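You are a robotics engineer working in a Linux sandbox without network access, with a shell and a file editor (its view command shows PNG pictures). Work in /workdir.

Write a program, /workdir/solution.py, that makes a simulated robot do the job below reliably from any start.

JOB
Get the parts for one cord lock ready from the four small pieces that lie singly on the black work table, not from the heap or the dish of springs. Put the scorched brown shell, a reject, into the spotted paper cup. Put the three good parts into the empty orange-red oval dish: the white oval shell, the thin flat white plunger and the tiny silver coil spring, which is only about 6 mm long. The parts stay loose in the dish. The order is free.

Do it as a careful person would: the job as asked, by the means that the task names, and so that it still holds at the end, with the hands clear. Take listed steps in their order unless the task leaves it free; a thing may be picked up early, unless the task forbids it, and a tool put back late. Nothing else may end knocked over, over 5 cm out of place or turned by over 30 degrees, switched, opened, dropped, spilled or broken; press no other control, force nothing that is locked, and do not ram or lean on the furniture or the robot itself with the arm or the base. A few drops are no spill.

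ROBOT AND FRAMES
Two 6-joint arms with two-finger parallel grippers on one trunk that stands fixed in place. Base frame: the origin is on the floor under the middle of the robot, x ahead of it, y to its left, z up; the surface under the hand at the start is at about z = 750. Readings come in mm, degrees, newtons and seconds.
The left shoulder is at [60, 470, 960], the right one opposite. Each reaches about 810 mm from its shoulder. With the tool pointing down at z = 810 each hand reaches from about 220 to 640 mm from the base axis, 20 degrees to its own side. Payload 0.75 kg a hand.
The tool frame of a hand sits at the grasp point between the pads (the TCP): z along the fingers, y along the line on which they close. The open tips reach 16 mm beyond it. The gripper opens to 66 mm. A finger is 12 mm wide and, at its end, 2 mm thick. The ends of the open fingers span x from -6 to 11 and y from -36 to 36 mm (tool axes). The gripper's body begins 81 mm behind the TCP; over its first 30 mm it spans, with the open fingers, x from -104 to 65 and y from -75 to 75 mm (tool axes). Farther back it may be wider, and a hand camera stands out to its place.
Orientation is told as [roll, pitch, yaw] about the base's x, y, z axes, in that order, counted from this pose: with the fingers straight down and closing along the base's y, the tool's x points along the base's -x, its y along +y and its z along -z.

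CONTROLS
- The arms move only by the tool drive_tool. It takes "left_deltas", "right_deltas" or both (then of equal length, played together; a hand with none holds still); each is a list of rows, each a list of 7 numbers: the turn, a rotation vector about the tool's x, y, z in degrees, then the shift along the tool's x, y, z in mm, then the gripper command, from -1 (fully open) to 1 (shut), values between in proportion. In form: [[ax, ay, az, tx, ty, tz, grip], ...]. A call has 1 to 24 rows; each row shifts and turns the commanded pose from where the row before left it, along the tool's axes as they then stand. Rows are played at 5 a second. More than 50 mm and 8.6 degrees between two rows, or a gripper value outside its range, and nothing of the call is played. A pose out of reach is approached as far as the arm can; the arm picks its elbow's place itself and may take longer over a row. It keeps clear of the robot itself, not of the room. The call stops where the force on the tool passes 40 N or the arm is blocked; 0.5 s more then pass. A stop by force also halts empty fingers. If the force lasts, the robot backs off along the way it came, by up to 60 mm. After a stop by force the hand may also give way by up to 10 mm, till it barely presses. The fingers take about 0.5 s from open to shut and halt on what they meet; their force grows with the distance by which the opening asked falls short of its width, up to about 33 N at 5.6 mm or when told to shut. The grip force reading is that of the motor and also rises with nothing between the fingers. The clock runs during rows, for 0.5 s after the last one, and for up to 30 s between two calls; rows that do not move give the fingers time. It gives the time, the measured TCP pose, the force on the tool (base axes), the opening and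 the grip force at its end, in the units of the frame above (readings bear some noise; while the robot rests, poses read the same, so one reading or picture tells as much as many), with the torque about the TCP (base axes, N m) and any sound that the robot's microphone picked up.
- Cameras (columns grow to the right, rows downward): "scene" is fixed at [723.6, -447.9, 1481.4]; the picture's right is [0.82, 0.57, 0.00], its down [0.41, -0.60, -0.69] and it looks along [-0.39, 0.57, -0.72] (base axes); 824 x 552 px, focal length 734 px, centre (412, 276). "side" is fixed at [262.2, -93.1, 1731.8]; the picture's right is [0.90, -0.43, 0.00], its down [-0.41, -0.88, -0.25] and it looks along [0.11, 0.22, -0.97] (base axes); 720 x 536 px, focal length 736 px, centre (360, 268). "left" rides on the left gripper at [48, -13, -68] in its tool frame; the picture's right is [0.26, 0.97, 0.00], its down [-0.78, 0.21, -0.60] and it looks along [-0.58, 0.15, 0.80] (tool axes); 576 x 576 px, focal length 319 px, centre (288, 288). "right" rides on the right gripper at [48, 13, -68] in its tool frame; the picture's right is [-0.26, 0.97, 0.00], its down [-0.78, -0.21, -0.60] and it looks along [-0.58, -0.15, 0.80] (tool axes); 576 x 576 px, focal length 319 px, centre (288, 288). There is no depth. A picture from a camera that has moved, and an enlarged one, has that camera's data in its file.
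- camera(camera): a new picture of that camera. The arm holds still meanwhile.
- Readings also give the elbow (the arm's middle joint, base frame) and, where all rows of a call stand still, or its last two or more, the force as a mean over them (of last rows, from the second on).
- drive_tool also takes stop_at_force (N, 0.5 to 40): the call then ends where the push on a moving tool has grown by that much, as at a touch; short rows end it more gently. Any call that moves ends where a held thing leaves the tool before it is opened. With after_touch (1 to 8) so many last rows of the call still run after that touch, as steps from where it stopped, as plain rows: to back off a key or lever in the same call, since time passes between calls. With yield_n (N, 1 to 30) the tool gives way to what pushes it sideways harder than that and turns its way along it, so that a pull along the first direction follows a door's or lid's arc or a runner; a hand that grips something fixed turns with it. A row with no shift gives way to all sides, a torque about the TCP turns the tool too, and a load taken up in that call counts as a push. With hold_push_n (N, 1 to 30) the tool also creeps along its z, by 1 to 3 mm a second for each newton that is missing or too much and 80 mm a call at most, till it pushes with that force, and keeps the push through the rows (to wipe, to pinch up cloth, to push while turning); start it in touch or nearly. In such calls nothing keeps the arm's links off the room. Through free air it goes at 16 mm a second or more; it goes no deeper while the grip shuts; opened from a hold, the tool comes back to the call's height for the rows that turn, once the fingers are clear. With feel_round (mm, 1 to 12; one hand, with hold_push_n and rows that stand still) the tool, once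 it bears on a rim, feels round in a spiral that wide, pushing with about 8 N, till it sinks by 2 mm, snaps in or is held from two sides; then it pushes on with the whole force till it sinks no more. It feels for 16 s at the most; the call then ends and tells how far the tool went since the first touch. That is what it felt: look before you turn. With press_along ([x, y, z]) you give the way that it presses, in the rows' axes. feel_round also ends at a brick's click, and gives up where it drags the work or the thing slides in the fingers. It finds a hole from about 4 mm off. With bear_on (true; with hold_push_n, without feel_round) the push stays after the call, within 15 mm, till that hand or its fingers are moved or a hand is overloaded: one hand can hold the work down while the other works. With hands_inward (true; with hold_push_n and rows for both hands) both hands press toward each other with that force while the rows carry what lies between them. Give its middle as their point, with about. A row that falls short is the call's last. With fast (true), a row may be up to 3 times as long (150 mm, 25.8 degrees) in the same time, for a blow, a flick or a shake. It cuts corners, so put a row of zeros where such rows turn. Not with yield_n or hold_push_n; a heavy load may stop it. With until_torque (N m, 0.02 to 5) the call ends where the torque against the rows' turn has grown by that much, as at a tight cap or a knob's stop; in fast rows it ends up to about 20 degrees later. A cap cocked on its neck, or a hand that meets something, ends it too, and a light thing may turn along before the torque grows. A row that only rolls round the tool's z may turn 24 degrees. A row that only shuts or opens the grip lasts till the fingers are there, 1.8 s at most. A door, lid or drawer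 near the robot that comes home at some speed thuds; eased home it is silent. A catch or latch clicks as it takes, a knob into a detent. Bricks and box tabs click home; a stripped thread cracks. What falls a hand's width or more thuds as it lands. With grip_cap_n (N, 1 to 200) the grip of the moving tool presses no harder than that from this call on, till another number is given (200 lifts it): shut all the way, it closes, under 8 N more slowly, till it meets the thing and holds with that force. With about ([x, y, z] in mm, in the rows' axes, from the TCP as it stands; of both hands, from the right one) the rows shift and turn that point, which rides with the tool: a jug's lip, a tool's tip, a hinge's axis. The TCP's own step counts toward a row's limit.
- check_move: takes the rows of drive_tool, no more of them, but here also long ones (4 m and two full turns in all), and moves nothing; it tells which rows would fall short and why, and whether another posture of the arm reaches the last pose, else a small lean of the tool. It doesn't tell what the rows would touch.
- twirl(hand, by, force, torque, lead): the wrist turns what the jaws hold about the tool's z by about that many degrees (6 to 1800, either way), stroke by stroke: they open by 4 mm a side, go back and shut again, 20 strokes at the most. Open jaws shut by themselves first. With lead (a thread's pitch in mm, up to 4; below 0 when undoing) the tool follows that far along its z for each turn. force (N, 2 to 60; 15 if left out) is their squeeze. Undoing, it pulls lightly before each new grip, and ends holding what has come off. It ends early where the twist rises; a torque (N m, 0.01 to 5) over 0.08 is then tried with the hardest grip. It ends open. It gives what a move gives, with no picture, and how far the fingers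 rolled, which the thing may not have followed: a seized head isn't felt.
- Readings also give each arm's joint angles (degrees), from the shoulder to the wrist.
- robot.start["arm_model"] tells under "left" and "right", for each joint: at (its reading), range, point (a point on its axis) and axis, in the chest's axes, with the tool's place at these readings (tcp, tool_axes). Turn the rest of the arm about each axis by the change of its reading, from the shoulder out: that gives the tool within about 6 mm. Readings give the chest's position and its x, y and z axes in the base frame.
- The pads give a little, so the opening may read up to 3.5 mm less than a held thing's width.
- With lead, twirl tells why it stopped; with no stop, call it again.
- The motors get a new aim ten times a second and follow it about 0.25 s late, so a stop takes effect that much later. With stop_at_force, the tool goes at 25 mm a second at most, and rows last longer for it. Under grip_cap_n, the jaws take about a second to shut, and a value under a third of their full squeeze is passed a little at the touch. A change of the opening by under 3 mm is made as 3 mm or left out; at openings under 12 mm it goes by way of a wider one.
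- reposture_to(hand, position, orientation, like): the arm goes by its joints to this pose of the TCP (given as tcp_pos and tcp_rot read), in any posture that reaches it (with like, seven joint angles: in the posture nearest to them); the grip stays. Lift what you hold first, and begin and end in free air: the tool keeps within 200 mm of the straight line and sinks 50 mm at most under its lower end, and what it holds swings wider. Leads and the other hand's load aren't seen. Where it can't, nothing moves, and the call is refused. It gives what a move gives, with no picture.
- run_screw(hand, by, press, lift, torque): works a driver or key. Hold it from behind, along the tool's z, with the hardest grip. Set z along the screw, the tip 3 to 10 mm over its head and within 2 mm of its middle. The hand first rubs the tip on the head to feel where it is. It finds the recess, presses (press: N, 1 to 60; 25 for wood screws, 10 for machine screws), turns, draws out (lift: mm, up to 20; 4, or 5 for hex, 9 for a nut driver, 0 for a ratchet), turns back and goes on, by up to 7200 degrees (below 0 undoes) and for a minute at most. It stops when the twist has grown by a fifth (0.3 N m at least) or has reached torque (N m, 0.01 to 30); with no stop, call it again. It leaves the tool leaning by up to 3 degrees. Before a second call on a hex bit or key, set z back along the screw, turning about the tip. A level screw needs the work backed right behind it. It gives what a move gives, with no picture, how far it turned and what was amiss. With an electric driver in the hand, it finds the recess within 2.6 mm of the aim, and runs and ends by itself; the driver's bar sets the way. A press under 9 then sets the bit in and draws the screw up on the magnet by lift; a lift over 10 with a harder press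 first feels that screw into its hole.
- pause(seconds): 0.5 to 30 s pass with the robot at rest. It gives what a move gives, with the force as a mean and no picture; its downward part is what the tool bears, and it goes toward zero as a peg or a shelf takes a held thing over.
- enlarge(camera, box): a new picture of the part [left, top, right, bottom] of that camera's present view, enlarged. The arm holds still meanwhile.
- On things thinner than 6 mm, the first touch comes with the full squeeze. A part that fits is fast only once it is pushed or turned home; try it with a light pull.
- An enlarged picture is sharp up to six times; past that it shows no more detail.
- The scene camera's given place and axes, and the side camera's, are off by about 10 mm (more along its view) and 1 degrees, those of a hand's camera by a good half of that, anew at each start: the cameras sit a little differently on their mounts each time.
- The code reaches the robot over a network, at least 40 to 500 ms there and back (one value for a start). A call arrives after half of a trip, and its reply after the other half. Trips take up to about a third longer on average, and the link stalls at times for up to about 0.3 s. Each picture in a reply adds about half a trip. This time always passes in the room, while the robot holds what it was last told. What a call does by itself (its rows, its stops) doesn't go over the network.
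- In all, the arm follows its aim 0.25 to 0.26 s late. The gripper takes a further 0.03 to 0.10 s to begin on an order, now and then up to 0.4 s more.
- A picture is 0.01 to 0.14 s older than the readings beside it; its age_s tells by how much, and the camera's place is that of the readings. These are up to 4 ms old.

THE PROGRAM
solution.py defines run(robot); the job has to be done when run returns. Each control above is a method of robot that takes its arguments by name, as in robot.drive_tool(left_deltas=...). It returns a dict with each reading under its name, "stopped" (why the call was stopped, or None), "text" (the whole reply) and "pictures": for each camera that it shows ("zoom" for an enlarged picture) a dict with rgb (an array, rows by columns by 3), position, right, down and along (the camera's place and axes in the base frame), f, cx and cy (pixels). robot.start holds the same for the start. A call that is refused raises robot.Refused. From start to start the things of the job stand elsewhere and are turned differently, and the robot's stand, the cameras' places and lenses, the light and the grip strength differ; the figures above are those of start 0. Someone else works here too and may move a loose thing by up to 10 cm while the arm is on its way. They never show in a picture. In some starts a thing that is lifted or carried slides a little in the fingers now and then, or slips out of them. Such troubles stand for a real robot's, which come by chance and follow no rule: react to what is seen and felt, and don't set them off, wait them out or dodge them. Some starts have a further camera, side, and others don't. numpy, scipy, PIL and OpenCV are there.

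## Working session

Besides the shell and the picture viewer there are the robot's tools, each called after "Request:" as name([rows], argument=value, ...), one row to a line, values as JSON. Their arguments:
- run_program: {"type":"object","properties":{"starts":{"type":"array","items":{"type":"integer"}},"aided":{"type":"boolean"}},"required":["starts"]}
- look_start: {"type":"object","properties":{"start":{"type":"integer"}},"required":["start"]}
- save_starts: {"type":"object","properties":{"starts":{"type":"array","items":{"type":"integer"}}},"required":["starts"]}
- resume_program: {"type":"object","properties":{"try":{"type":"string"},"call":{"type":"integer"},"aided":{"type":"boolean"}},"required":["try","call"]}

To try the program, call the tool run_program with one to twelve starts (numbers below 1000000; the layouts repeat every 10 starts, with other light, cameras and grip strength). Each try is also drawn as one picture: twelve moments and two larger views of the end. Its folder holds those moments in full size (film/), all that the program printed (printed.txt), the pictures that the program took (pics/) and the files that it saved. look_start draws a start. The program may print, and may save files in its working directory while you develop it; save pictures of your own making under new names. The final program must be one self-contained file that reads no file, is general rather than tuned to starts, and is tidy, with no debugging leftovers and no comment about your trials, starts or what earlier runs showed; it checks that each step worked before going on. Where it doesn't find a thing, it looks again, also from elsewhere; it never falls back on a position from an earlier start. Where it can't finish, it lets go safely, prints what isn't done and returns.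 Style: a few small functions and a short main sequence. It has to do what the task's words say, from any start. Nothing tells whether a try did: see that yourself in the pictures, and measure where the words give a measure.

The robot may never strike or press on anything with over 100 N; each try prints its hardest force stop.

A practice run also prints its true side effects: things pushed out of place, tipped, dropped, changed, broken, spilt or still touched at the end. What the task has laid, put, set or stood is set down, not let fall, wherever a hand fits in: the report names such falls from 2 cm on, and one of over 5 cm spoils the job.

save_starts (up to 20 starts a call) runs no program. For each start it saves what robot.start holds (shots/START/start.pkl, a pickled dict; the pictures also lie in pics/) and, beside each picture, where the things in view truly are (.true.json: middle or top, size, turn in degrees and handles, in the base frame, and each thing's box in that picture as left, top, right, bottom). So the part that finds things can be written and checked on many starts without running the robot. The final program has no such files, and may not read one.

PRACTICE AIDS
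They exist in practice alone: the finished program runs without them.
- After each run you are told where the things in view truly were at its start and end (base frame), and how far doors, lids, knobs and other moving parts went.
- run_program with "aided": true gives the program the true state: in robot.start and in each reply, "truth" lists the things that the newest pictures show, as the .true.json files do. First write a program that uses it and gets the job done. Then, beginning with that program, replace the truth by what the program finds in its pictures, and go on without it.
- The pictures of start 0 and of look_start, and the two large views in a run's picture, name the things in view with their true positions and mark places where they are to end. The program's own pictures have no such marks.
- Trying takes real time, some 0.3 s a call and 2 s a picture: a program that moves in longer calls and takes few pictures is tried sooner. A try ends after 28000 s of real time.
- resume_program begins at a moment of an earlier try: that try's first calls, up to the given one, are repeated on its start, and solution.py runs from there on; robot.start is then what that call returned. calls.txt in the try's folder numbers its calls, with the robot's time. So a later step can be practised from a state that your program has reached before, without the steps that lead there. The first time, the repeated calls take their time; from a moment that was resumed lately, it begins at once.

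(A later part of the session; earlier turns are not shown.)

```bash
cd /workdir && cat src/a_head.py src/b_vision.py
```

```text
"""Sort the four loose pieces of a cord lock: good parts into the dish, the reject into the cup.

Each arm first learns from its own camera how its readings are off. It then takes a piece under
that camera's guidance, with its fingertips on the table, and sets it down where it belongs.
Lengths are in mm, angles in degrees, places in the base frame.
"""
from collections import namedtuple
from itertools import chain

import cv2
import numpy as np
from numpy.linalg import inv, norm
from scipy import ndimage
from scipy.optimize import least_squares
from scipy.spatial.transform import Rotation

TABLE = 750.0
WORK_MIDDLE, WORK_HALF = np.array([440.0, 50.0]), 300.0
SHELF_EDGE, SHELF_HEIGHT, FAR_EDGE = 172.0, 83.0, 700.0
THICKNESS = {"shell": 7.0, "plunger": 3.0, "spring": 3.0, "reject": 7.0}
DISH_AXES, DISH_HEIGHT, DISH_FLOOR = np.array([117.0, 69.0]), 27.0, 3.0
CUP_RIM, CUP_FOOT, CUP_HEIGHT = 35.5, 25.5, 75.0

UP = np.array([0.0, 0.0, 1.0])
DOWN = np.diag([-1.0, 1.0, -1.0])
TIP = np.array([3.0, 0.0, 16.0])  # the point between the finger ends, in the tool's axes
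TIP_HALF, FULL_OPENING = 5.5, 66.0
TIP_TO_WRIST, WRIST_REACH = 216.0, 592.0
CARRY_HEIGHT, OVER_CUP, TRAVEL_HEIGHT = 44.0, 102.0, 115.0
BEARINGS = np.arange(0.0, 180.0, 3.0)

Piece = namedtuple("Piece", "name xy widths strength")  # widths: one for each of BEARINGS
Dish = namedtuple("Dish", "xy angle score")
Cup = namedtuple("Cup", "xy score")
Shot = namedtuple("Shot", "picture joints opening")
Plan = namedtuple("Plan", "cost arm tip aim opening")


class Trouble(Exception):
    """A step did not work out."""


# ---------------------------------------------------------------- geometry

def turn(vector):
    return Rotation.from_rotvec(vector, degrees=True).as_matrix()


def frame(axes, position):
    return np.vstack([np.column_stack([axes, position]), [0, 0, 0, 1]])


def placed(pose, points):
    return points @ pose[:3, :3].T + pose[:3, 3]


def heading(angle):
    return np.stack([np.cos(np.radians(angle)), np.sin(np.radians(angle))], -1)


def at_height(xy, height):
    """The points that lie so high over the table."""
    xy = np.asarray(xy, float)[..., :2]
    return np.concatenate([xy, np.full(xy.shape[:-1] + (1,), TABLE + height)], -1)


def apart(a, b):
    return norm(np.asarray(a)[..., :2] - np.asarray(b)[..., :2], axis=-1)


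def attitude(aim):
    """The tool's axes for an aim: (lean of the tip toward x, lean toward y, yaw)."""
    aim = np.asarray(aim, float)
    lean = np.stack([aim[..., 1], -aim[..., 0], 0 * aim[..., 0]], -1)
    return turn(lean) @ turn(aim[..., 2:] * UP) @ DOWN


def aim_of(axes):
    lean = axes[:2, 2] * np.degrees(np.arccos(min(-axes[2, 2], 1.0))) / (norm(axes[:2, 2]) + 1e-9)
    closing = attitude([*lean, 0]).T @ axes[:, 1]
    return np.array([*lean, np.degrees(np.arctan2(closing[0], closing[1]))])


def finger(opening, side, back):
    """Corners of a finger's cross-sections that far back from its end, counted from TIP."""
    return np.array([[x, side * (opening / 2 + y), -b] for b in back
                     for x in (-TIP_HALF - 0.38 * min(b, 72), TIP_HALF + 0.19 * b + 8 * (b > 60))
                     for y in (0.1 * b, min(1.8 + 0.46 * b, 28))])


def dish_radius(xy, dish):
    """1 on the dish's rim, 0 at its middle."""
    own = (xy[..., :2] - dish.xy) @ heading([dish.angle, dish.angle + 90]).T
    return norm(own / DISH_AXES, axis=-1)


# ---------------------------------------------------------------- seeing

class View:
    """A picture with its camera's pose; `free` marks the pixels that no finger covers."""

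    def __init__(self, picture, pose):
        self.rgb, self.f = np.ascontiguousarray(picture["rgb"]), picture["f"]
        self.centre = np.array([picture["cx"], picture["cy"]]) - 0.5
        self.position, self.axes = pose[:3, 3], pose[:3, :3]
        self.free = np.ones(self.rgb.shape[:2], np.uint8)

    def pixel(self, points):
        seen = (points - self.position) @ self.axes
        return self.centre + self.f * seen[..., :2] / np.maximum(seen[..., 2:], 1e-3)

    def hide(self, points, margin):
        """Mark a part of the hand, and that many degrees round it, as not free."""
        hull = cv2.convexHull(np.clip(self.pixel(points), -9000, 9000).astype(np.int32))
        cv2.fillPoly(self.free, [hull], 0)
        cv2.polylines(self.free, [hull], True, 0, int(2 * np.radians(margin) * self.f) + 1)

    def sample(self, image, points):
        """The image's values at a grid of points, and where these are in plain view."""
        uv = np.clip(self.pixel(points), -9, 9000).astype(np.float32)
        return (cv2.remap(image, uv, None, cv2.INTER_LINEAR, borderMode=cv2.BORDER_REPLICATE),
                cv2.remap(self.free, uv, None, cv2.INTER_NEAREST) > 0)

    def from_above(self, middle, half, step, height):
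        """A square of the level plane at that height: its picture, its seen part and its places."""
        xy = grid(middle, half, step)
        return (*self.sample(self.rgb, at_height(xy, height)), xy)


def camera_pose(picture):
    return frame(np.column_stack([picture[name] for name in ("right", "down", "along")]), picture["position"])


def grid(middle, half, step):
    line = np.arange(-half, half + step / 2, step)
    return np.stack(np.meshgrid(middle[0] + line, middle[1] + line, indexing="ij"), -1)


def disc(radius):
    return cv2.getStructuringElement(cv2.MORPH_ELLIPSE, (2 * max(1, round(radius)) + 1,) * 2)


def median(image, size):
    return cv2.medianBlur(np.ascontiguousarray(image), 2 * round(size / 2) + 1).astype(np.float32)


def lone_blobs(mask, seen, step, least, most):
    """The mask's patches of that area that are wholly in view: (window, patch, ring round it)."""
    count, labels, stats, _ = cv2.connectedComponentsWithStats(mask.astype(np.uint8))
    pad = round(8 / step)
    for i in range(1, count):
        left, top, width, height, area = stats[i]
        if not least < area * step ** 2 < most or max(width, height) * step > 40:
            continue
        window = np.s_[max(top - pad, 0):top + height + pad, max(left - pad, 0):left + width + pad]
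        patch = ndimage.binary_fill_holes(labels[window] == i)
        distance = ndimage.distance_transform_edt(~patch) * step
        ring = (distance > 2.5) & (distance < 7) & seen[window]
        if seen[window][distance < 0.8].all() and ring.sum() * step ** 2 > 40 and mask[window][ring].mean() < 0.15:
            yield window, patch, ring


def outline(view, xy, thickness):
    """Middle and widths of a flat thing whose silhouette covers these places, 2 mm over the table."""
    rise = view.position[2] - TABLE
    xy = view.position[:2] + (xy - view.position[:2]) * (rise - thickness / 2) / (rise - 2)
    along = xy @ heading(BEARINGS).T
    low, high = along.min(0), along.max(0)
    middle = np.linalg.lstsq(heading(BEARINGS), (low + high) / 2, rcond=None)[0]
    flank = 0.6 * thickness * np.abs(heading(BEARINGS) @ (middle - view.position[:2])) / rise
    return middle, high - low - flank


def plastic_pieces(view, rgb, seen, xy, step):
    """Shells and plungers: patches brighter or browner than what they lie on."""
    ground = cv2.resize(median(rgb[::4, ::4], 12 / step), rgb.shape[1::-1])
    rise = cv2.GaussianBlur(rgb, (0, 0), 0.8) - ground
    bright = (rise > np.minimum(0.42 * ground + 14, 0.4 * (255 - ground) + 14)).any(-1)
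    brown = (rise[..., 0] - rise[..., 2] > 28) & (rise[..., 1] - rise[..., 2] > 12)
    mask = cv2.morphologyEx(((bright | brown) & seen).astype(np.uint8), cv2.MORPH_CLOSE, disc(1 / step))
    for window, patch, ring in lone_blobs(mask, seen, step, 100, 620):
        red, green, blue = np.median(rgb[window][patch & (mask[window] > 0)], 0)
        around = np.median(rgb[window][ring], 0)
        widths = outline(view, xy[window][patch], 5)[1]
        if red - blue > 0.27 * red and green - blue > 0.09 * red:
            name = "reject"
        elif green > around[1] + 25 and red - blue < 0.25 * red:
            name = "plunger" if widths[(widths.argmin() + 30) % 60] < 20 else "shell"
        else:
            continue
        middle, widths = outline(view, xy[window][patch], THICKNESS[name])
        fill = patch.sum() * step ** 2 / (widths.min() * widths[(widths.argmin() + 30) % 60])
        if 12 < widths.min() < 21.5 and 17 < widths.max() < 29 and fill > 0.6:
            yield Piece(name, middle, widths, 1.0)


def springs(view, rgb, seen, xy, step):
    """Springs: short streaks of fine glitter on a smooth ground."""
    grey = rgb.mean(-1).astype(np.uint8)
    ground = median(grey, 9 / step)
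    glitter = cv2.GaussianBlur(np.abs(grey - ground) / (ground + 25), (0, 0), 0.7 / step)
    mask = (glitter > 0.045 + 1.5 * np.median(glitter[seen])) & seen
    for window, patch, ring in lone_blobs(mask, seen, step, 8, 130):
        strength = np.percentile(glitter[window][patch], 90)
        core = patch & (glitter[window] > 0.4 * strength)
        middle, widths = outline(view, xy[window][core], THICKNESS["spring"])
        calm = np.percentile(glitter[window][ring], 90)
        if widths.min() < 6.5 and 5 < widths.max() < 17 and widths.max() > 1.6 * widths.min() and strength > 3 * calm:
            yield Piece("spring", middle, widths, strength / calm)


def find_pieces(view, middle=WORK_MIDDLE, half=WORK_HALF):
    step = float(np.clip(half / 300, 0.2, 0.5))
    rgb, seen, xy = view.from_above(middle, half, step, 2)
    seen &= apart(xy, view.position) < 1.3 * (view.position[2] - TABLE) + 60
    if not seen.any():
        return []
    rgb[~seen] = np.median(rgb[seen], 0)
    plastic = list(plastic_pieces(view, rgb, seen, xy, step))
    return plastic + [s for s in springs(view, rgb, seen, xy, step) if all(apart(s.xy, p.xy) > 16 for p in plastic)]


def find_dish(view):
    """The oval whose edge best parts red from the rest; the score is about the share of it that shows."""
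    rgb, seen, xy = view.from_above(WORK_MIDDLE, WORK_HALF, 3, DISH_HEIGHT)
    red, green, blue = np.moveaxis(rgb.astype(np.float32), -1, 0)
    reddish = (red > 150) & (red - green > 12 + 0.3 * (255 - red)) & (green - blue < 0.22 * red)
    fits_inside, fits_around = np.where(reddish, 1.0, -2.0 * (green < 225)) * seen, np.where(reddish, -2.0, 1.0) * seen
    best = Dish(WORK_MIDDLE, 0, 0)
    for angle in range(0, 180, 4):
        radius = dish_radius(grid((0, 0), 141, 3), Dish(np.zeros(2), angle, 0))
        bands = (radius > 0.72) & (radius < 0.97), (radius > 1.03) & (radius < 1.2)
        score = sum(cv2.filter2D(fits, -1, band / band.sum() / 2, borderType=cv2.BORDER_CONSTANT)
                    for fits, band in zip((fits_inside, fits_around), bands))
        peak = np.unravel_index(score.argmax(), score.shape)
        best = max(best, Dish(xy[peak], angle, score[peak]), key=lambda dish: dish.score)
    return best


def dish_edge(view, dish, band):
    """Rays, in the camera's axes, to where the picture darkens within that distance of the dish's rim."""
    around = heading(np.arange(0, 360, 6))
    outward = around / DISH_AXES / norm(around / DISH_AXES, axis=1, keepdims=True)
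    own = (around * DISH_AXES)[:, None] + outward[:, None] * np.arange(-band, band, 0.25)[:, None]
    points = at_height(dish.xy + own @ heading([dish.angle, dish.angle + 90]), DISH_HEIGHT)
    red, seen = view.sample(view.rgb[..., 0].astype(np.float32), points)
    fall = -ndimage.gaussian_filter1d(red, 3, order=1) * ndimage.minimum_filter1d(seen, 17, mode="constant")
    rays = (points[np.arange(len(points)), fall.argmax(1)] - view.position)[fall.max(1) > 5]
    return rays[norm(rays[:, :2], axis=1) < -1.2 * rays[:, 2]] @ view.axes


def cup_evidence(view, xy):
    """For each place of a grid: how well a rim there explains the picture's edges, and how much of it shows."""
    pale = np.log(cv2.GaussianBlur(view.rgb[..., 1:].mean(-1).astype(np.float32), (0, 0), 0.8) + 25)
    away = xy - view.position[:2]
    total, shown = np.zeros(xy.shape[:2]), np.zeros(xy.shape[:2])
    for out in heading(np.arange(0, 360, 10)):
        inner, seen_inner = view.sample(pale, at_height(xy + (CUP_RIM - 1.5) * out, CUP_HEIGHT))
        outer, seen_outer = view.sample(pale, at_height(xy + (CUP_RIM + 1.5) * out, CUP_HEIGHT))
        wall_shows = -(away @ out) - CUP_RIM > 0.1 * (view.position[2] - TABLE - CUP_HEIGHT)
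        step = np.where(wall_shows, np.abs(inner - outer) / 0.2, (inner - outer) / 0.5)
        total += (seen_inner & seen_outer) * np.clip(step, -0.3, 1)
        shown += seen_inner & seen_outer
    return total / 36, shown / 36


def find_cup(views, middle=WORK_MIDDLE, half=WORK_HALF):
    for reach, step in ((half, 2), (4, 0.4)):
        xy = grid(middle, reach, step)
        total, shown = np.sum([cup_evidence(view, xy) for view in views], 0)
        score = total / np.maximum(shown, 0.5 * len(views) ** 0.75)
        peak = np.unravel_index(score.argmax(), score.shape)
        middle = xy[peak]
    return Cup(middle, score[peak])


def brown_in_cup(view, cup):
    rgb, seen, xy = view.from_above(cup.xy, CUP_FOOT + 4, 0.5, 8)
    floor = seen & (apart(xy, cup.xy) < CUP_FOOT + 4)
    warmth = (rgb[floor][:, 0] - 1.0 * rgb[floor][:, 2]) / (rgb[floor][:, 0] + 20.0)
    return floor.any() and (warmth > np.median(warmth) + 0.16).sum() * 0.5 ** 2 > 60


def find_fingertips(view, tool, opening):
    """Pixels of the fingers' inner front corners, dark against the dish, by side; none if that is unclear."""
    xy = grid((TIP_HALF, 0), 40, 0.1)
    points = placed(tool, TIP + np.concatenate([xy, 0 * xy[..., :1]], -1))
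    rgb, seen = view.sample(view.rgb, points)
    orange = (rgb[..., 0] > 150) & seen
    if orange.mean() < 0.2:
        return {}
    dark = (cv2.GaussianBlur(rgb[..., 0], (0, 0), 1) < 0.62 * np.median(rgb[orange][:, 0])) & seen
    labels = ndimage.label(dark)[0]
    tips = {}
    for side in (-1, 1):
        zone = (np.abs(xy[..., 0] - TIP_HALF) < 16) & (np.abs(side * xy[..., 1] - opening / 2 - 8) < 16) & dark
        if zone.any():
            own = (labels == np.bincount(labels[zone]).argmax()) & (np.abs(side * xy[..., 1] - opening / 2) < 18)
            corner = np.unravel_index(np.where(own, xy[..., 0] - 0.4 * side * xy[..., 1], -99).argmax(), own.shape)
            if orange[corner[0] + 10:corner[0] + 40, corner[1]].sum() > 25:
                tips[side] = view.pixel(points[corner])
    return tips if len(tips) == 2 else {}
```

```bash
cd /workdir && cat src/c_arm.py src/d_plan.py
```

```text
# ---------------------------------------------------------------- the arms

class Arm:
    """An arm with its hand camera. `errors`: the camera's shift and turn on its mount, the joints' offsets."""

    def __init__(self, robot, hand):
        self.robot, self.hand, self.side = robot, hand, 1 if hand == "left" else -1
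        self.model = {key: np.array(value) for key, value in robot.start["arm_model"][hand].items()}
        self.joint_points = self.model["point"] + robot.start["chest position"]
        self.shoulder = self.joint_points[1]
        self.errors, self.shift, self.grip, self.blind_margin = np.zeros(12), np.zeros(3), -1.0, 7.0
        self.note(robot.start)
        self.wide = robot.start["pictures"][hand]
        self.mount = inv(self.reading) @ camera_pose(self.wide)

    def note(self, reply):
        axes = Rotation.from_euler("xyz", reply[self.hand + "_tcp_rot"], degrees=True).as_matrix() @ DOWN
        self.reading = frame(axes, reply[self.hand + "_tcp_pos"])
        self.joints = np.array(reply[self.hand + "_joint angles"])
        self.opening = reply[self.hand + "_gripper_width"]
        self.force, self.torque = np.array(reply[self.hand + "_force"]), np.array(reply[self.hand + "_ft_torque"])

    def correction(self, joints):
        """The rigid motion from where the hand is read to where it truly is."""
        ends = []
        for angles in (joints + np.insert(self.errors[6:], 2, 0), joints):
            ends.append(np.eye(4))
            for point, swing in zip(self.joint_points, turn(self.model["axis"] * (angles - self.model["at"])[:, None])):
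                ends[-1] = ends[-1] @ frame(swing, point - swing @ point)
        return frame(np.eye(3), self.shift) @ ends[0] @ inv(ends[1])

    @property
    def tool(self):
        return self.correction(self.joints) @ self.reading

    @property
    def tip(self):
        return placed(self.tool, TIP)

    @property
    def aim(self):
        return aim_of(self.tool[:3, :3])

    @property
    def height(self):
        """Of the lowest corner of the fingers, over the table."""
        corners = np.vstack([finger(self.opening, side, [0]) for side in (-1, 1)])
        return placed(self.tool, TIP + corners)[:, 2].min() - TABLE

    @property
    def lift_axis(self):
        """The axis of the shoulder joint that lifts the arm."""
        return turn(self.model["axis"][0] * (self.joints[0] - self.model["at"][0])) @ -self.model["axis"][1]

    @property
    def push(self):
        """The upward force on the hand that the shoulder feels, with its own friction, in newtons."""
        lever = self.reading[:3, 3] - self.shoulder
        return self.lift_axis @ (np.cross(lever, self.force) + 1000 * self.torque) / norm(lever[:2])

    def camera_on(self, tool):
        return tool @ self.mount @ frame(turn(self.errors[3:6]), self.errors[:3])

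    def tool_in(self, shot):
        return self.correction(shot.joints) @ camera_pose(shot.picture) @ inv(self.mount)

    def view(self, shot):
        tool = self.tool_in(shot)
        view = View(shot.picture, self.camera_on(tool))
        for side in (-1, 1):
            view.hide(placed(tool, TIP + finger(shot.opening, side, (0, 52, 72))), self.blind_margin)
        return view

    def shoot(self, point=None, half=0):
        """A picture from the hand; given a point, an enlarged one of the square round it."""
        if point is None:
            return Shot(self.robot.camera(camera=self.hand)["pictures"][self.hand], self.joints, self.opening)
        view, limit = View(self.wide, self.camera_on(self.tool)), len(self.wide["rgb"])
        size = int(np.clip(2.4 * half * view.f / norm(point - view.position), limit / 6, limit))
        corner = [int(c) for c in np.clip(view.pixel(point) - size / 2, 0, limit - size)]
        reply = self.robot.enlarge(camera=self.hand, box=corner + [c + size for c in corner])
        return Shot(reply["pictures"]["zoom"], self.joints, self.opening)

    def drive(self, poses):
        """Shift the commanded pose as the tool would shift through these poses."""
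        steps = [inv(a) @ b for a, b in zip(poses, poses[1:])]
        rows = [[*Rotation.from_matrix(s[:3, :3]).as_rotvec(degrees=True), *s[:3, 3], self.grip] for s in steps]
        for first in range(0, len(rows), 24):
            reply = self.robot.drive_tool(**{self.hand + "_deltas": np.array(rows[first:first + 24]).tolist()})
            self.note(reply)
            if reply["stopped"]:
                raise Trouble(f"the {self.hand} arm was stopped: {reply['stopped']}")

    def step(self, tip, aim):
        """Command the whole way from the present pose to that one, in a straight line."""
        way, swing = tip - self.tip, aim - self.aim
        shares = np.linspace(0, 1, int(max(norm(way) / 28, norm(swing) / 6)) + 2)[:, None]
        axes = self.reading[:3, :3] @ self.tool[:3, :3].T @ attitude(self.aim + shares * swing)
        self.drive([frame(a, p - a @ TIP) for a, p in zip(axes, shares * way)])

    def go(self, tip, aim, within=20):
        """Take the fingertips there, making up for what the soft joints fall short."""
        for _ in range(6):
            self.step(tip, aim)
            if norm(self.tip - tip) < within:
                return

    def rise(self, height):
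        if self.tip[2] < TABLE + height - 5:
            self.go(at_height(self.tip, height), self.aim, within=9)

    def travel(self, xy, aim, height=TRAVEL_HEIGHT):
        self.rise(min(height, TRAVEL_HEIGHT))
        self.go(at_height(xy, height), aim)

    def park(self):
        if apart(self.tip, (300, 420 * self.side)) > 40:
            self.travel((300, 420 * self.side), np.zeros(3), 220)

    def set_opening(self, opening):
        self.grip = float(np.clip(1 - 2 * opening / FULL_OPENING, -1, 1))
        self.drive([self.reading] * 3)

    def touch_down(self, xy, aim, floor):
        """Sink over that place in short steps till the hand comes to rest on something."""
        stalled = 0
        for _ in range(40):
            height = self.height
            drop = np.clip((height - floor) / 3, 3, 9)
            self.step(np.append(xy, self.tip[2] - drop), aim)
            stalled = stalled + drop if self.height > height - 0.6 else 0
            if stalled > (5 if height < floor + 4 else 17):
                return
        raise Trouble("the fingertips did not come to rest")

    def lift_off(self):
        """Raise the shoulder alone till its friction gives; else the other joints would drag the fingers."""
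        resting = self.height
        for _ in range(14):
            swing = turn(0.4 * self.lift_axis)
            self.drive([self.reading, frame(swing, self.shoulder - swing @ self.shoulder) @ self.reading])
            if self.height > resting + 1:
                return


# ---------------------------------------------------------------- choosing how to hold the hand

YAW, PITCH, ROLL = (a.ravel() for a in np.meshgrid(range(-162, 163, 6), range(-40, 41, 4), range(-24, 25, 6)))
AIMS = np.column_stack([PITCH[:, None] * heading(YAW) + ROLL[:, None] * heading(YAW + 90), YAW])
AXES = attitude(AIMS)
UPRIGHT = (PITCH / 10) ** 2 + (ROLL / 7) ** 2


def hand_points(opening):
    """The fingers, the hand's body and its camera's line of sight, counted from TIP."""
    fingers = [finger(opening, side, (0, 7, 14, 21, 28, 35, 42, 52, 64, 80)) for side in (-1, 1)]
    body = [[x, y, -97] for x in np.linspace(-107, 62, 6) for y in np.linspace(-75, 75, 5)]
    camera = [[x, y, z] for x, z in ((45, -78), (64, -88)) for y in (-25, 25)]
    return np.vstack([*fingers, body, camera, np.linspace([0, 0, 0], [45, 0, -84], 8)])


def clearance(points, bench, ignore, into_cup=False):
    """About how far each set of points stays from the things on the bench."""
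    x, height = points[..., 0], points[..., 2] - TABLE
    gaps = [np.maximum(x - SHELF_EDGE, height - SHELF_HEIGHT), (FAR_EDGE - x) / 4 + 8]
    for name, thing in bench.items():
        distance = apart(points, thing.xy)
        if name == "dish":
            radius = dish_radius(points, thing) + 1e-6
            wall = np.maximum(radius - 1, 0.62 + 0.008 * height - radius) * distance / radius
            gaps.append(np.maximum(wall, height - DISH_HEIGHT))
        elif name == "cup":
            inside = np.interp(height, (0, CUP_HEIGHT), (CUP_FOOT, CUP_RIM - 2)) - distance
            gaps.append(np.maximum(inside if into_cup else distance - CUP_RIM, height - CUP_HEIGHT))
        elif name != ignore:
            gaps.append(np.maximum(distance - thing.widths.max() / 2, height - THICKNESS[name]) + 4)
    return np.min(gaps, axis=0).min(-1)


def best_plan(arm, bench, point, cost, opening, offset=(0, 0, 0), ignore=None, into_cup=False):
    """The cheapest reachable attitude that has the point at `offset` from the fingertips (tool axes)."""
    tips = point - AXES @ offset
    wrists = tips - TIP_TO_WRIST * AXES[:, :, 2] - arm.shoulder
    twist = YAW - np.degrees(np.arctan2(wrists[:, 1], wrists[:, 0]))
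    cost = cost + 0.02 * np.abs(YAW - arm.aim[2]) + 0.01 * np.abs(twist)
    usable = np.flatnonzero((norm(wrists, axis=1) < WRIST_REACH) & (np.abs(twist) < 150))
    usable = usable[np.argsort(cost[usable])[:2500]]
    if not len(usable):
        return Plan(np.inf, arm, point, arm.aim, opening)
    points = tips[usable, None] + hand_points(opening) @ AXES[usable].transpose(0, 2, 1)
    gap = clearance(points, bench, ignore, into_cup)
    cost = cost[usable] + (8 * np.maximum(3.5 - gap, 0) ** 2 if into_cup else 0.5 * np.maximum(9 - gap, 0) ** 2)
    best = usable[cost.argmin()]
    return Plan(cost.min(), arm, tips[best], AIMS[best], opening)


def cheapest(plans):
    return min(plans, key=lambda plan: plan.cost)


def reachable(plan):
    if plan.cost == np.inf:
        raise Trouble("the place is out of reach")
    return plan


def floor_under(xy, bench):
    return DISH_FLOOR if dish_radius(xy, bench["dish"]) < 0.85 else 0.0


def plan_grasp(arm, bench, name):
    """Upright and across the piece's narrow side; the thinner the piece, the more that matters."""
    piece = bench[name]
    width = piece.widths[(YAW + 90) % 180 // 3]
    cost = (UPRIGHT + (ROLL / 3) ** 2 + 1.3 * (width - width.min())) * 7 / THICKNESS[name]
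    point = at_height(piece.xy, floor_under(piece.xy, bench))
    return cheapest(best_plan(arm, bench, point, cost + 3 * (14 - slack) + 99 * (width > width.min() + extra),
                              width.min() + extra + slack, ignore=name)
                    for extra, slack in ((1.5, 14), (1.5, 9), (7, 13)))


def plan_release(arm, bench, name, opening):
    """On the dish's floor, each part in a place of its own, or as deep in the cup as the fingers go."""
    if name == "reject":
        rim = at_height(bench["cup"].xy, CUP_HEIGHT)
        return cheapest(best_plan(arm, bench, rim, 0.2 * UPRIGHT + 45 + length * AXES[:, 2, 2], opening + 5,
                                  length * np.array([-0.095, 0, -1]), name, True) for length in range(14, 45, 3))
    dish = bench["dish"]
    place = dish.xy + {"shell": 36, "spring": 0, "plunger": -36}[name] * heading(dish.angle)
    return best_plan(arm, bench, at_height(place, DISH_FLOOR), UPRIGHT, opening + 9, ignore=name)


def above(plan, height):
    """Where the fingertips are at that height when they are drawn back along the fingers."""
    along = attitude(plan.aim)[:, 2]
    return plan.tip + along * (TABLE + height - plan.tip[2]) / along[2]
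```

```bash
cd /workdir && cat src/e_look.py src/f_job.py dev/hook.py dev/lib.py dev/build.sh
```

```text
# ---------------------------------------------------------------- looking round

LIKELY_ERRORS = np.array([5, 5, 10, 0.6, 0.6, 0.6, 0.8, 0.6, 0.6, 2.5, 2, 4])
SURVEY = (  # for the left arm: x and y of the place looked at, its distance from the fingertips, the yaw
    (290, 130, 190, 0), (400, 40, 180, 50), (510, 130, 200, -20), (440, 0, 170, -50),
    (380, 30, 160, -110), (285, -20, 160, -10))


def clear_way(arms, arm):
    for other in arms:
        if other is not arm:
            other.park()


def hover(arm, point, offset, cost=UPRIGHT):
    """Hold the hand high, with the point at that offset from the fingertips (tool axes)."""
    low = np.maximum(TABLE + 100 - (point - AXES @ offset)[:, 2], 0)
    plan = reachable(best_plan(arm, {}, point, cost + low, arm.opening, offset))
    arm.travel(plan.tip, plan.aim, plan.tip[2] - TABLE)


def survey(arm):
    for x, y, distance, yaw in SURVEY:
        hover(arm, at_height((x, arm.side * y), 0), (0, 0, distance), UPRIGHT + np.abs(YAW - arm.side * yaw))
        yield arm.shoot()


def fit_errors(arm, dish, shots, band, fingertips=None):
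    """Choose the arm's errors so that all shots agree on the dish's rim and on the fingertips."""
    edges = [(shot, dish_edge(arm.view(shot), dish, band)) for shot in shots]

    def off_rim(x):
        arm.errors, oval, off = x[:12], Dish(x[12:14], x[14], 0), []
        for shot, rays in edges:
            pose = arm.camera_on(arm.tool_in(shot))
            rays = rays @ pose[:3, :3].T
            points = pose[:3, 3] + rays * (TABLE + DISH_HEIGHT - pose[2, 3]) / rays[:, 2:]
            off.append(apart(points, oval.xy) * (1 - 1 / dish_radius(points, oval)))
        return np.concatenate(off)

    def misfit(x):
        off = [np.arcsinh(off_rim(x) * 8 / band) / 2, x[:12] / LIKELY_ERRORS]
        if fingertips:
            shot, found = fingertips
            view = View(shot.picture, arm.camera_on(np.eye(4)))
            off += [view.pixel(TIP + [TIP_HALF, side * shot.opening / 2, 0]) - found[side] for side in found]
        return np.concatenate(off)

    x = least_squares(misfit, [*arm.errors, *dish.xy, dish.angle], ftol=1e-4, max_nfev=30).x
    return Dish(x[12:14], x[14], (np.abs(off_rim(x)) < 1.5).sum() / 60 / len(shots))


def sight_fingertips(arm, dish):
    """Picture the fingertips with the dish behind them."""
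    arm.set_opening(30)
    hover(arm, at_height(dish.xy, DISH_FLOOR), (-52, 15 * arm.side, 115))
    shot = arm.shoot(arm.tip, 30)
    tool = arm.tool_in(shot)
    return shot, find_fingertips(View(shot.picture, arm.camera_on(tool)), tool, shot.opening)


def calibrate(arm):
    """Survey the table and learn the arm's errors from it; gives the dish and the shots."""
    for _ in range(3):
        arm.errors = np.zeros(12)
        arm.set_opening(FULL_OPENING)
        shots = list(survey(arm))
        dish = max((find_dish(arm.view(shot)) for shot in shots), key=lambda dish: dish.score)
        for band in (45, 15, 5):
            dish = fit_errors(arm, dish, shots, band)
        if dish.score > 0.25:
            shot, found = sight_fingertips(arm, dish)
            if found:
                arm.blind_margin = 1.2
                return fit_errors(arm, dish, shots, 5, (shot, found)), shots
    raise Trouble(f"the {arm.hand} hand's camera cannot make out the dish or its own fingers")


def take_stock(arms):
    """Calibrate both arms to one frame; gives the bench: each thing as last seen, by its name."""
    bench, views = {}, []
    for arm in arms:
        clear_way(arms, arm)
        dish, shots = calibrate(arm)
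        if "dish" in bench and apart(dish.xy, bench["dish"].xy) < 25:
            arm.shift[:2] = bench["dish"].xy - dish.xy
        bench["dish"] = dish._replace(xy=dish.xy + arm.shift[:2])
        views += [arm.view(shot) for shot in shots]
    pieces = [piece for view in views for piece in find_pieces(view)]
    for name in {piece.name for piece in pieces}:
        same = [piece for piece in pieces[::-1] if piece.name == name]
        bench[name] = max(same, key=lambda p: sum(q.strength for q in same if apart(p.xy, q.xy) < 12))
    bench["cup"] = find_cup(views[-len(SURVEY):])
    return bench


def close_look(arm, name, xy, half=32):
    """That piece as an enlarged picture shows it near that place, or None."""
    view = arm.view(arm.shoot(at_height(xy, 2), half))
    return min((p for p in find_pieces(view, xy, 1.3 * half) if p.name == name),
               key=lambda p: apart(p.xy, xy), default=None)


def spot(arm, view, name):
    """That thing as this view shows it, or None."""
    if name == "dish":
        dish = find_dish(view)
        return dish if dish.score > 0.25 else None
    if name == "cup":
        cup = find_cup([view])
        return cup if cup.score > 0.7 else None
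    likely = sorted((p for p in find_pieces(view) if p.name == name), key=lambda p: -p.strength)
    return next(filter(None, (close_look(arm, name, p.xy) for p in likely[:3])), None)


def search(arms, bench, name):
    """Look for a thing from above where the hand is, then from all round the table."""
    for arm in sorted(arms, key=lambda arm: abs(arm.tip[1])):
        clear_way(arms, arm)
        arm.rise(170)
        for shot in chain([arm.shoot()], survey(arm)):
            thing = spot(arm, arm.view(shot), name)
            if thing:
                bench[name] = thing
                return
    raise Trouble(f"the {name} is nowhere to be seen")


def look_again(arm, bench, name):
    """Note where a thing is now; True if it is still about where it was."""
    before = bench[name]
    now = close_look(arm, name, before.xy) if name in THICKNESS else spot(arm, arm.view(arm.shoot()), name)
    if now:
        bench[name] = now
    return bool(now) and apart(now.xy, before.xy) < 12


# ---------------------------------------------------------------- the job

def in_dish(bench, name):
    return name in bench and dish_radius(bench[name].xy, bench["dish"]) < 0.9


def holds(arm):
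    return arm.grip == 1 and arm.opening > 1


def reach_for(arms, bench, name):
    """Bring the better placed hand down round the piece; gives the plan that it followed."""
    arm = min(arms, key=lambda arm: plan_grasp(arm, bench, name).cost + plan_release(arm, bench, name, 17).cost)
    plan = reachable(plan_grasp(arm, bench, name))
    clear_way(arms, arm)
    arm.set_opening(plan.opening)
    arm.travel(above(plan, TRAVEL_HEIGHT), plan.aim)
    view = arm.view(arm.shoot())
    bench.update({other: spot(arm, view, other) or bench[other] for other in ("dish", "cup")})
    if look_again(arm, bench, name):
        plan = reachable(plan_grasp(arm, bench, name))
        arm.set_opening(plan.opening)
        arm.go(above(plan, 100), plan.aim)
        arm.go(above(plan, 28), plan.aim, within=8)
        if look_again(arm, bench, name):
            arm.touch_down(bench[name].xy, plan.aim, floor_under(bench[name].xy, bench))
            return plan
    del bench[name]
    raise Trouble(f"the {name} is not where it was")


def take(arm, name):
    arm.set_opening(0)
    arm.lift_off()
    arm.rise(CARRY_HEIGHT)
    if not holds(arm):
        raise Trouble(f"the {name} is not in the fingers")


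def carry(arm, bench, name, plan, height):
    """Go over the plan's place at that height, or higher if something stands in the way."""
    shares = np.linspace(0, 1, 20)[:, None]
    tips = arm.tip + shares * (above(plan, height) - arm.tip)
    axes = attitude(arm.aim + shares * (plan.aim - arm.aim))
    swept = at_height(tips, height)[:, None] + hand_points(arm.opening) @ axes.transpose(0, 2, 1)
    if clearance(swept, bench, name).min() < 10:
        height = max(height, OVER_CUP)
    arm.travel(above(plan, height), plan.aim, height)


def bring_over(arm, bench, name, goal, height):
    """Carry the piece over its goal and see that this is still there; gives the plan for the release."""
    for _ in range(4):
        carry(arm, bench, name, reachable(plan_release(arm, bench, name, arm.opening)), height)
        if look_again(arm, bench, goal):
            return reachable(plan_release(arm, bench, name, arm.opening))
        search([arm], bench, goal)
    raise Trouble(f"the {goal} does not stay in one place")


def set_down(arm, bench, plan):
    arm.touch_down(plan.tip[:2], plan.aim, floor_under(plan.tip, bench))
    arm.lift_off()
    arm.set_opening(plan.opening)
    arm.go(above(plan, 60), plan.aim)


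def put_in_dish(arm, bench, name):
    plan = bring_over(arm, bench, name, "dish", CARRY_HEIGHT)
    set_down(arm, bench, plan)
    bench[name] = close_look(arm, name, plan.tip[:2])
    if not bench[name]:
        del bench[name]
        raise Trouble(f"the {name} does not show in the dish")


def put_in_cup(arm, bench, name):
    plan = bring_over(arm, bench, name, "cup", OVER_CUP)
    for height in np.linspace(OVER_CUP - 8, plan.tip[2] - TABLE, 7):
        arm.go(above(plan, height), plan.aim, within=4)
    arm.set_opening(plan.opening)
    arm.lift_off()
    arm.go(above(plan, TRAVEL_HEIGHT), plan.aim)
    del bench[name]


def move(arms, bench, name):
    """Take a piece to where it belongs; if that fails while it is held, lay it back."""
    grasp = reach_for(arms, bench, name)
    arm = grasp.arm
    try:
        take(arm, name)
        (put_in_cup if name == "reject" else put_in_dish)(arm, bench, name)
    finally:
        if holds(arm):
            carry(arm, bench, name, grasp, CARRY_HEIGHT)
            set_down(arm, bench, grasp)
        arm.set_opening(FULL_OPENING)


def reject_in_cup(arms, bench):
    """Look down into the cup as steeply as a hand can."""
    arm = min(arms, key=lambda arm: apart(arm.shoulder, bench["cup"].xy))
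    clear_way(arms, arm)
    offset = np.array([-25, 0, 135])
    sight = AXES @ (offset + TIP - arm.mount[:3, 3])
    hover(arm, at_height(bench["cup"].xy, 0), offset, 60 * norm(sight[:, :2], axis=1) / norm(sight[0]) + 0.2 * UPRIGHT)
    view = arm.view(arm.shoot())
    bench["cup"] = spot(arm, view, "cup") or bench["cup"]
    return brown_in_cup(view, bench["cup"])


def settle(arms, bench, name):
    """Work on one piece till it is seen in its place; False if that does not come about."""
    for _ in range(6):
        try:
            if name not in bench:
                if name == "reject" and reject_in_cup(arms, bench):
                    return True
                search(arms, bench, name)
            if name != "reject" and in_dish(bench, name):
                return True
            move(arms, bench, name)
        except Trouble as trouble:
            print(f"With the {name}: {trouble}.")
    return False


def run(robot):
    arms, undone = [Arm(robot, "right"), Arm(robot, "left")], list(THICKNESS)
    try:
        bench = take_stock(arms)
        undone = [name for name in undone if not settle(arms, bench, name)]
    except (Trouble, robot.Refused) as trouble:
        print(f"Giving up: {trouble}.")
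    for arm in arms:
        arm.park()
    print("Not in place: " + ", ".join(undone) if undone else "All four pieces are in place.")


# ---- dev hook
import pickle as _pk, time as _tm, traceback as _tb
np.set_printoptions(precision=1, suppress=True, linewidth=220)
_F = open('log.txt', 'w'); _SH = []; _S = {'n': 0, 't': 0, 'truth': {}}
_NM = {'scorched reject shell': 'reject', 'cord lock shell': 'shell', 'cord lock plunger': 'plunger', 'orange dish': 'dish', 'spotted paper cup': 'cup', 'small spring': 'spring'}
def _log(*a): print(_S['n'], f"{_S['t']:.0f}s", *a, file=_F, flush=True)
def _short(v):
    if isinstance(v, Piece): return f"{v.name}{v.xy} w{v.widths.min():.1f}@{3*v.widths.argmin()}/{v.widths.max():.1f} s{v.strength:.1f} err{v.xy-_S['truth'][v.name][:2] if v.name in _S['truth'] else ''}"
    if isinstance(v, (Dish, Cup)):
        n = type(v).__name__.lower(); return f"{n}{v.xy} {getattr(v,'angle','')} s{v.score:.2f} err{v.xy-_S['truth'][n][:2] if n in _S['truth'] else ''}"
    if isinstance(v, Plan): return f"plan {v.arm.hand} c{v.cost:.1f} tip{v.tip} aim{v.aim} o{v.opening:.1f}"
    if isinstance(v, Arm): return v.hand
    if isinstance(v, (str, int, float, bool, np.bool_)) or v is None: return str(v)
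    return ''
class _Rob:
    def __init__(s, r): s.r = r; s.start = r.start; s.Refused = r.Refused; s.seen(r.start)
    def seen(s, rep):
        _S['t'] = rep.get('time', _S['t']); _S['rep'] = rep
        for t in rep.get('truth') or []:
            if t['name'] in _NM: _S['truth'][_NM[t['name']]] = np.array(t['centre'], float)
    def __getattr__(s, k):
        def f(**kw):
            rep = getattr(s.r, k)(**kw); _S['n'] += 1; s.seen(rep); return rep
        return f
def _wrap(name):
    f = globals()[name]
    def g(*a, **k):
        t0 = _tm.process_time()
        try: r = f(*a, **k)
        except Trouble as e: _log(name, *filter(None, map(_short, a)), 'TROUBLE', e); raise
        _log(name, *filter(None, map(_short, a)), '->', _short(r), f'cpu{_tm.process_time()-t0:.1f}')
        if name == 'fit_errors': _log('  errors', a[0].errors)
        if name == 'take_stock':
            for v in r.values(): _log('  ', _short(v))
        return r
    globals()[name] = g
for _n in ('fit_errors', 'calibrate', 'sight_fingertips', 'close_look', 'spot', 'search', 'plan_grasp', 'plan_release', 'take_stock', 'reach_for', 'take', 'put_in_cup', 'put_in_dish', 'settle', 'inspect', 'brown_in_cup', 'put_back', 'is_in_place'):
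    if _n in globals(): _wrap(_n)
_step, _shoot, _open = Arm.step, Arm.shoot, Arm.set_opening
def _step2(s, tip, aim):
    _step(s, tip, aim); _log('    step', s.hand[0], 'to', tip, aim, 'err', s.tip - tip, s.aim - aim, f'h{s.height:.1f}', 'f', np.array(_S['rep'][s.hand + '_force']), f'w{s.opening} push{s.push:.1f}')
def _shoot2(s, *a):
    sh = _shoot(s, *a); _log('    shot', s.hand[0], len(_SH), *a)
    _SH.append(dict(n=_S['n'], hand=s.hand, pic={k: v for k, v in sh.picture.items() if k != 'rgb'}, joints=sh.joints, opening=sh.opening, truth=dict(_S['truth']), args=a, errors=s.errors.copy(), shift=s.shift.copy(), margin=s.blind_margin)); return sh
def _open2(s, o):
    _open(s, o); _log('    open', s.hand[0], f'{o:.1f}', '->', s.opening, _S['rep'][s.hand + '_finger_force'], f'h{s.height:.1f}')
    if o == 0 and globals().get('_PEEK'): s.shoot(s.tip, 16)
Arm.step, Arm.shoot, Arm.set_opening = _step2, _shoot2, _open2
_lift = Arm.lift_off
def _lift2(s):
    t = s.tip; n = _S['n']; _lift(s); _log('    lift', s.tip - t, _S['n'] - n, f'push{s.push:.1f}')
Arm.lift_off = _lift2
_run = run; _PEEK = False
def run(robot):
    try: _run(_Rob(robot))
    except Exception: _log(_tb.format_exc()); print(_tb.format_exc()[-600:])
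    st = {k: v for k, v in robot.start.items() if k != 'pictures'}
    st['pictures'] = {c: {k: v for k, v in p.items() if k != 'rgb'} for c, p in robot.start['pictures'].items()}
    _pk.dump((st, _SH), open('shots.pkl', 'wb'))
import pickle,glob,time,json,sys,os
exec(''.join(open(f).read() for f in sorted(glob.glob('/workdir/src/*.py'))))
np.set_printoptions(precision=1,suppress=True,linewidth=220)
class R: pass
def load(d):
    st,SH=pickle.load(open(d+'/shots.pkl','rb'))
    for c,p in st['pictures'].items(): p['rgb']=np.zeros((576,576,3),'uint8')
    r=R(); r.start=st; arms={h:Arm(r,h) for h in('left','right')}
    files=sorted(f for f in glob.glob(d+'/pics/*.png') if '/000_' not in f)
    assert len(files)==len(SH),(len(files),len(SH))
    for s,f in zip(SH,files): s['file']=f
    return arms,SH
def shot(s): return Shot(dict(s['pic'],rgb=cv2.imread(s['file'])[...,::-1].copy()),s['joints'],s['opening'])
def view(arms,s):
    a=arms[s['hand']]; a.errors,a.shift,a.blind_margin=s['errors'],s.get('shift',np.zeros(3)),s['margin']; return a.view(shot(s))
cd /workdir; cat src/*.py > solution.py; [ "$1" = final ] || cat dev/hook.py >> solution.py; python3 -m py_compile solution.py && wc -l solution.py
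```

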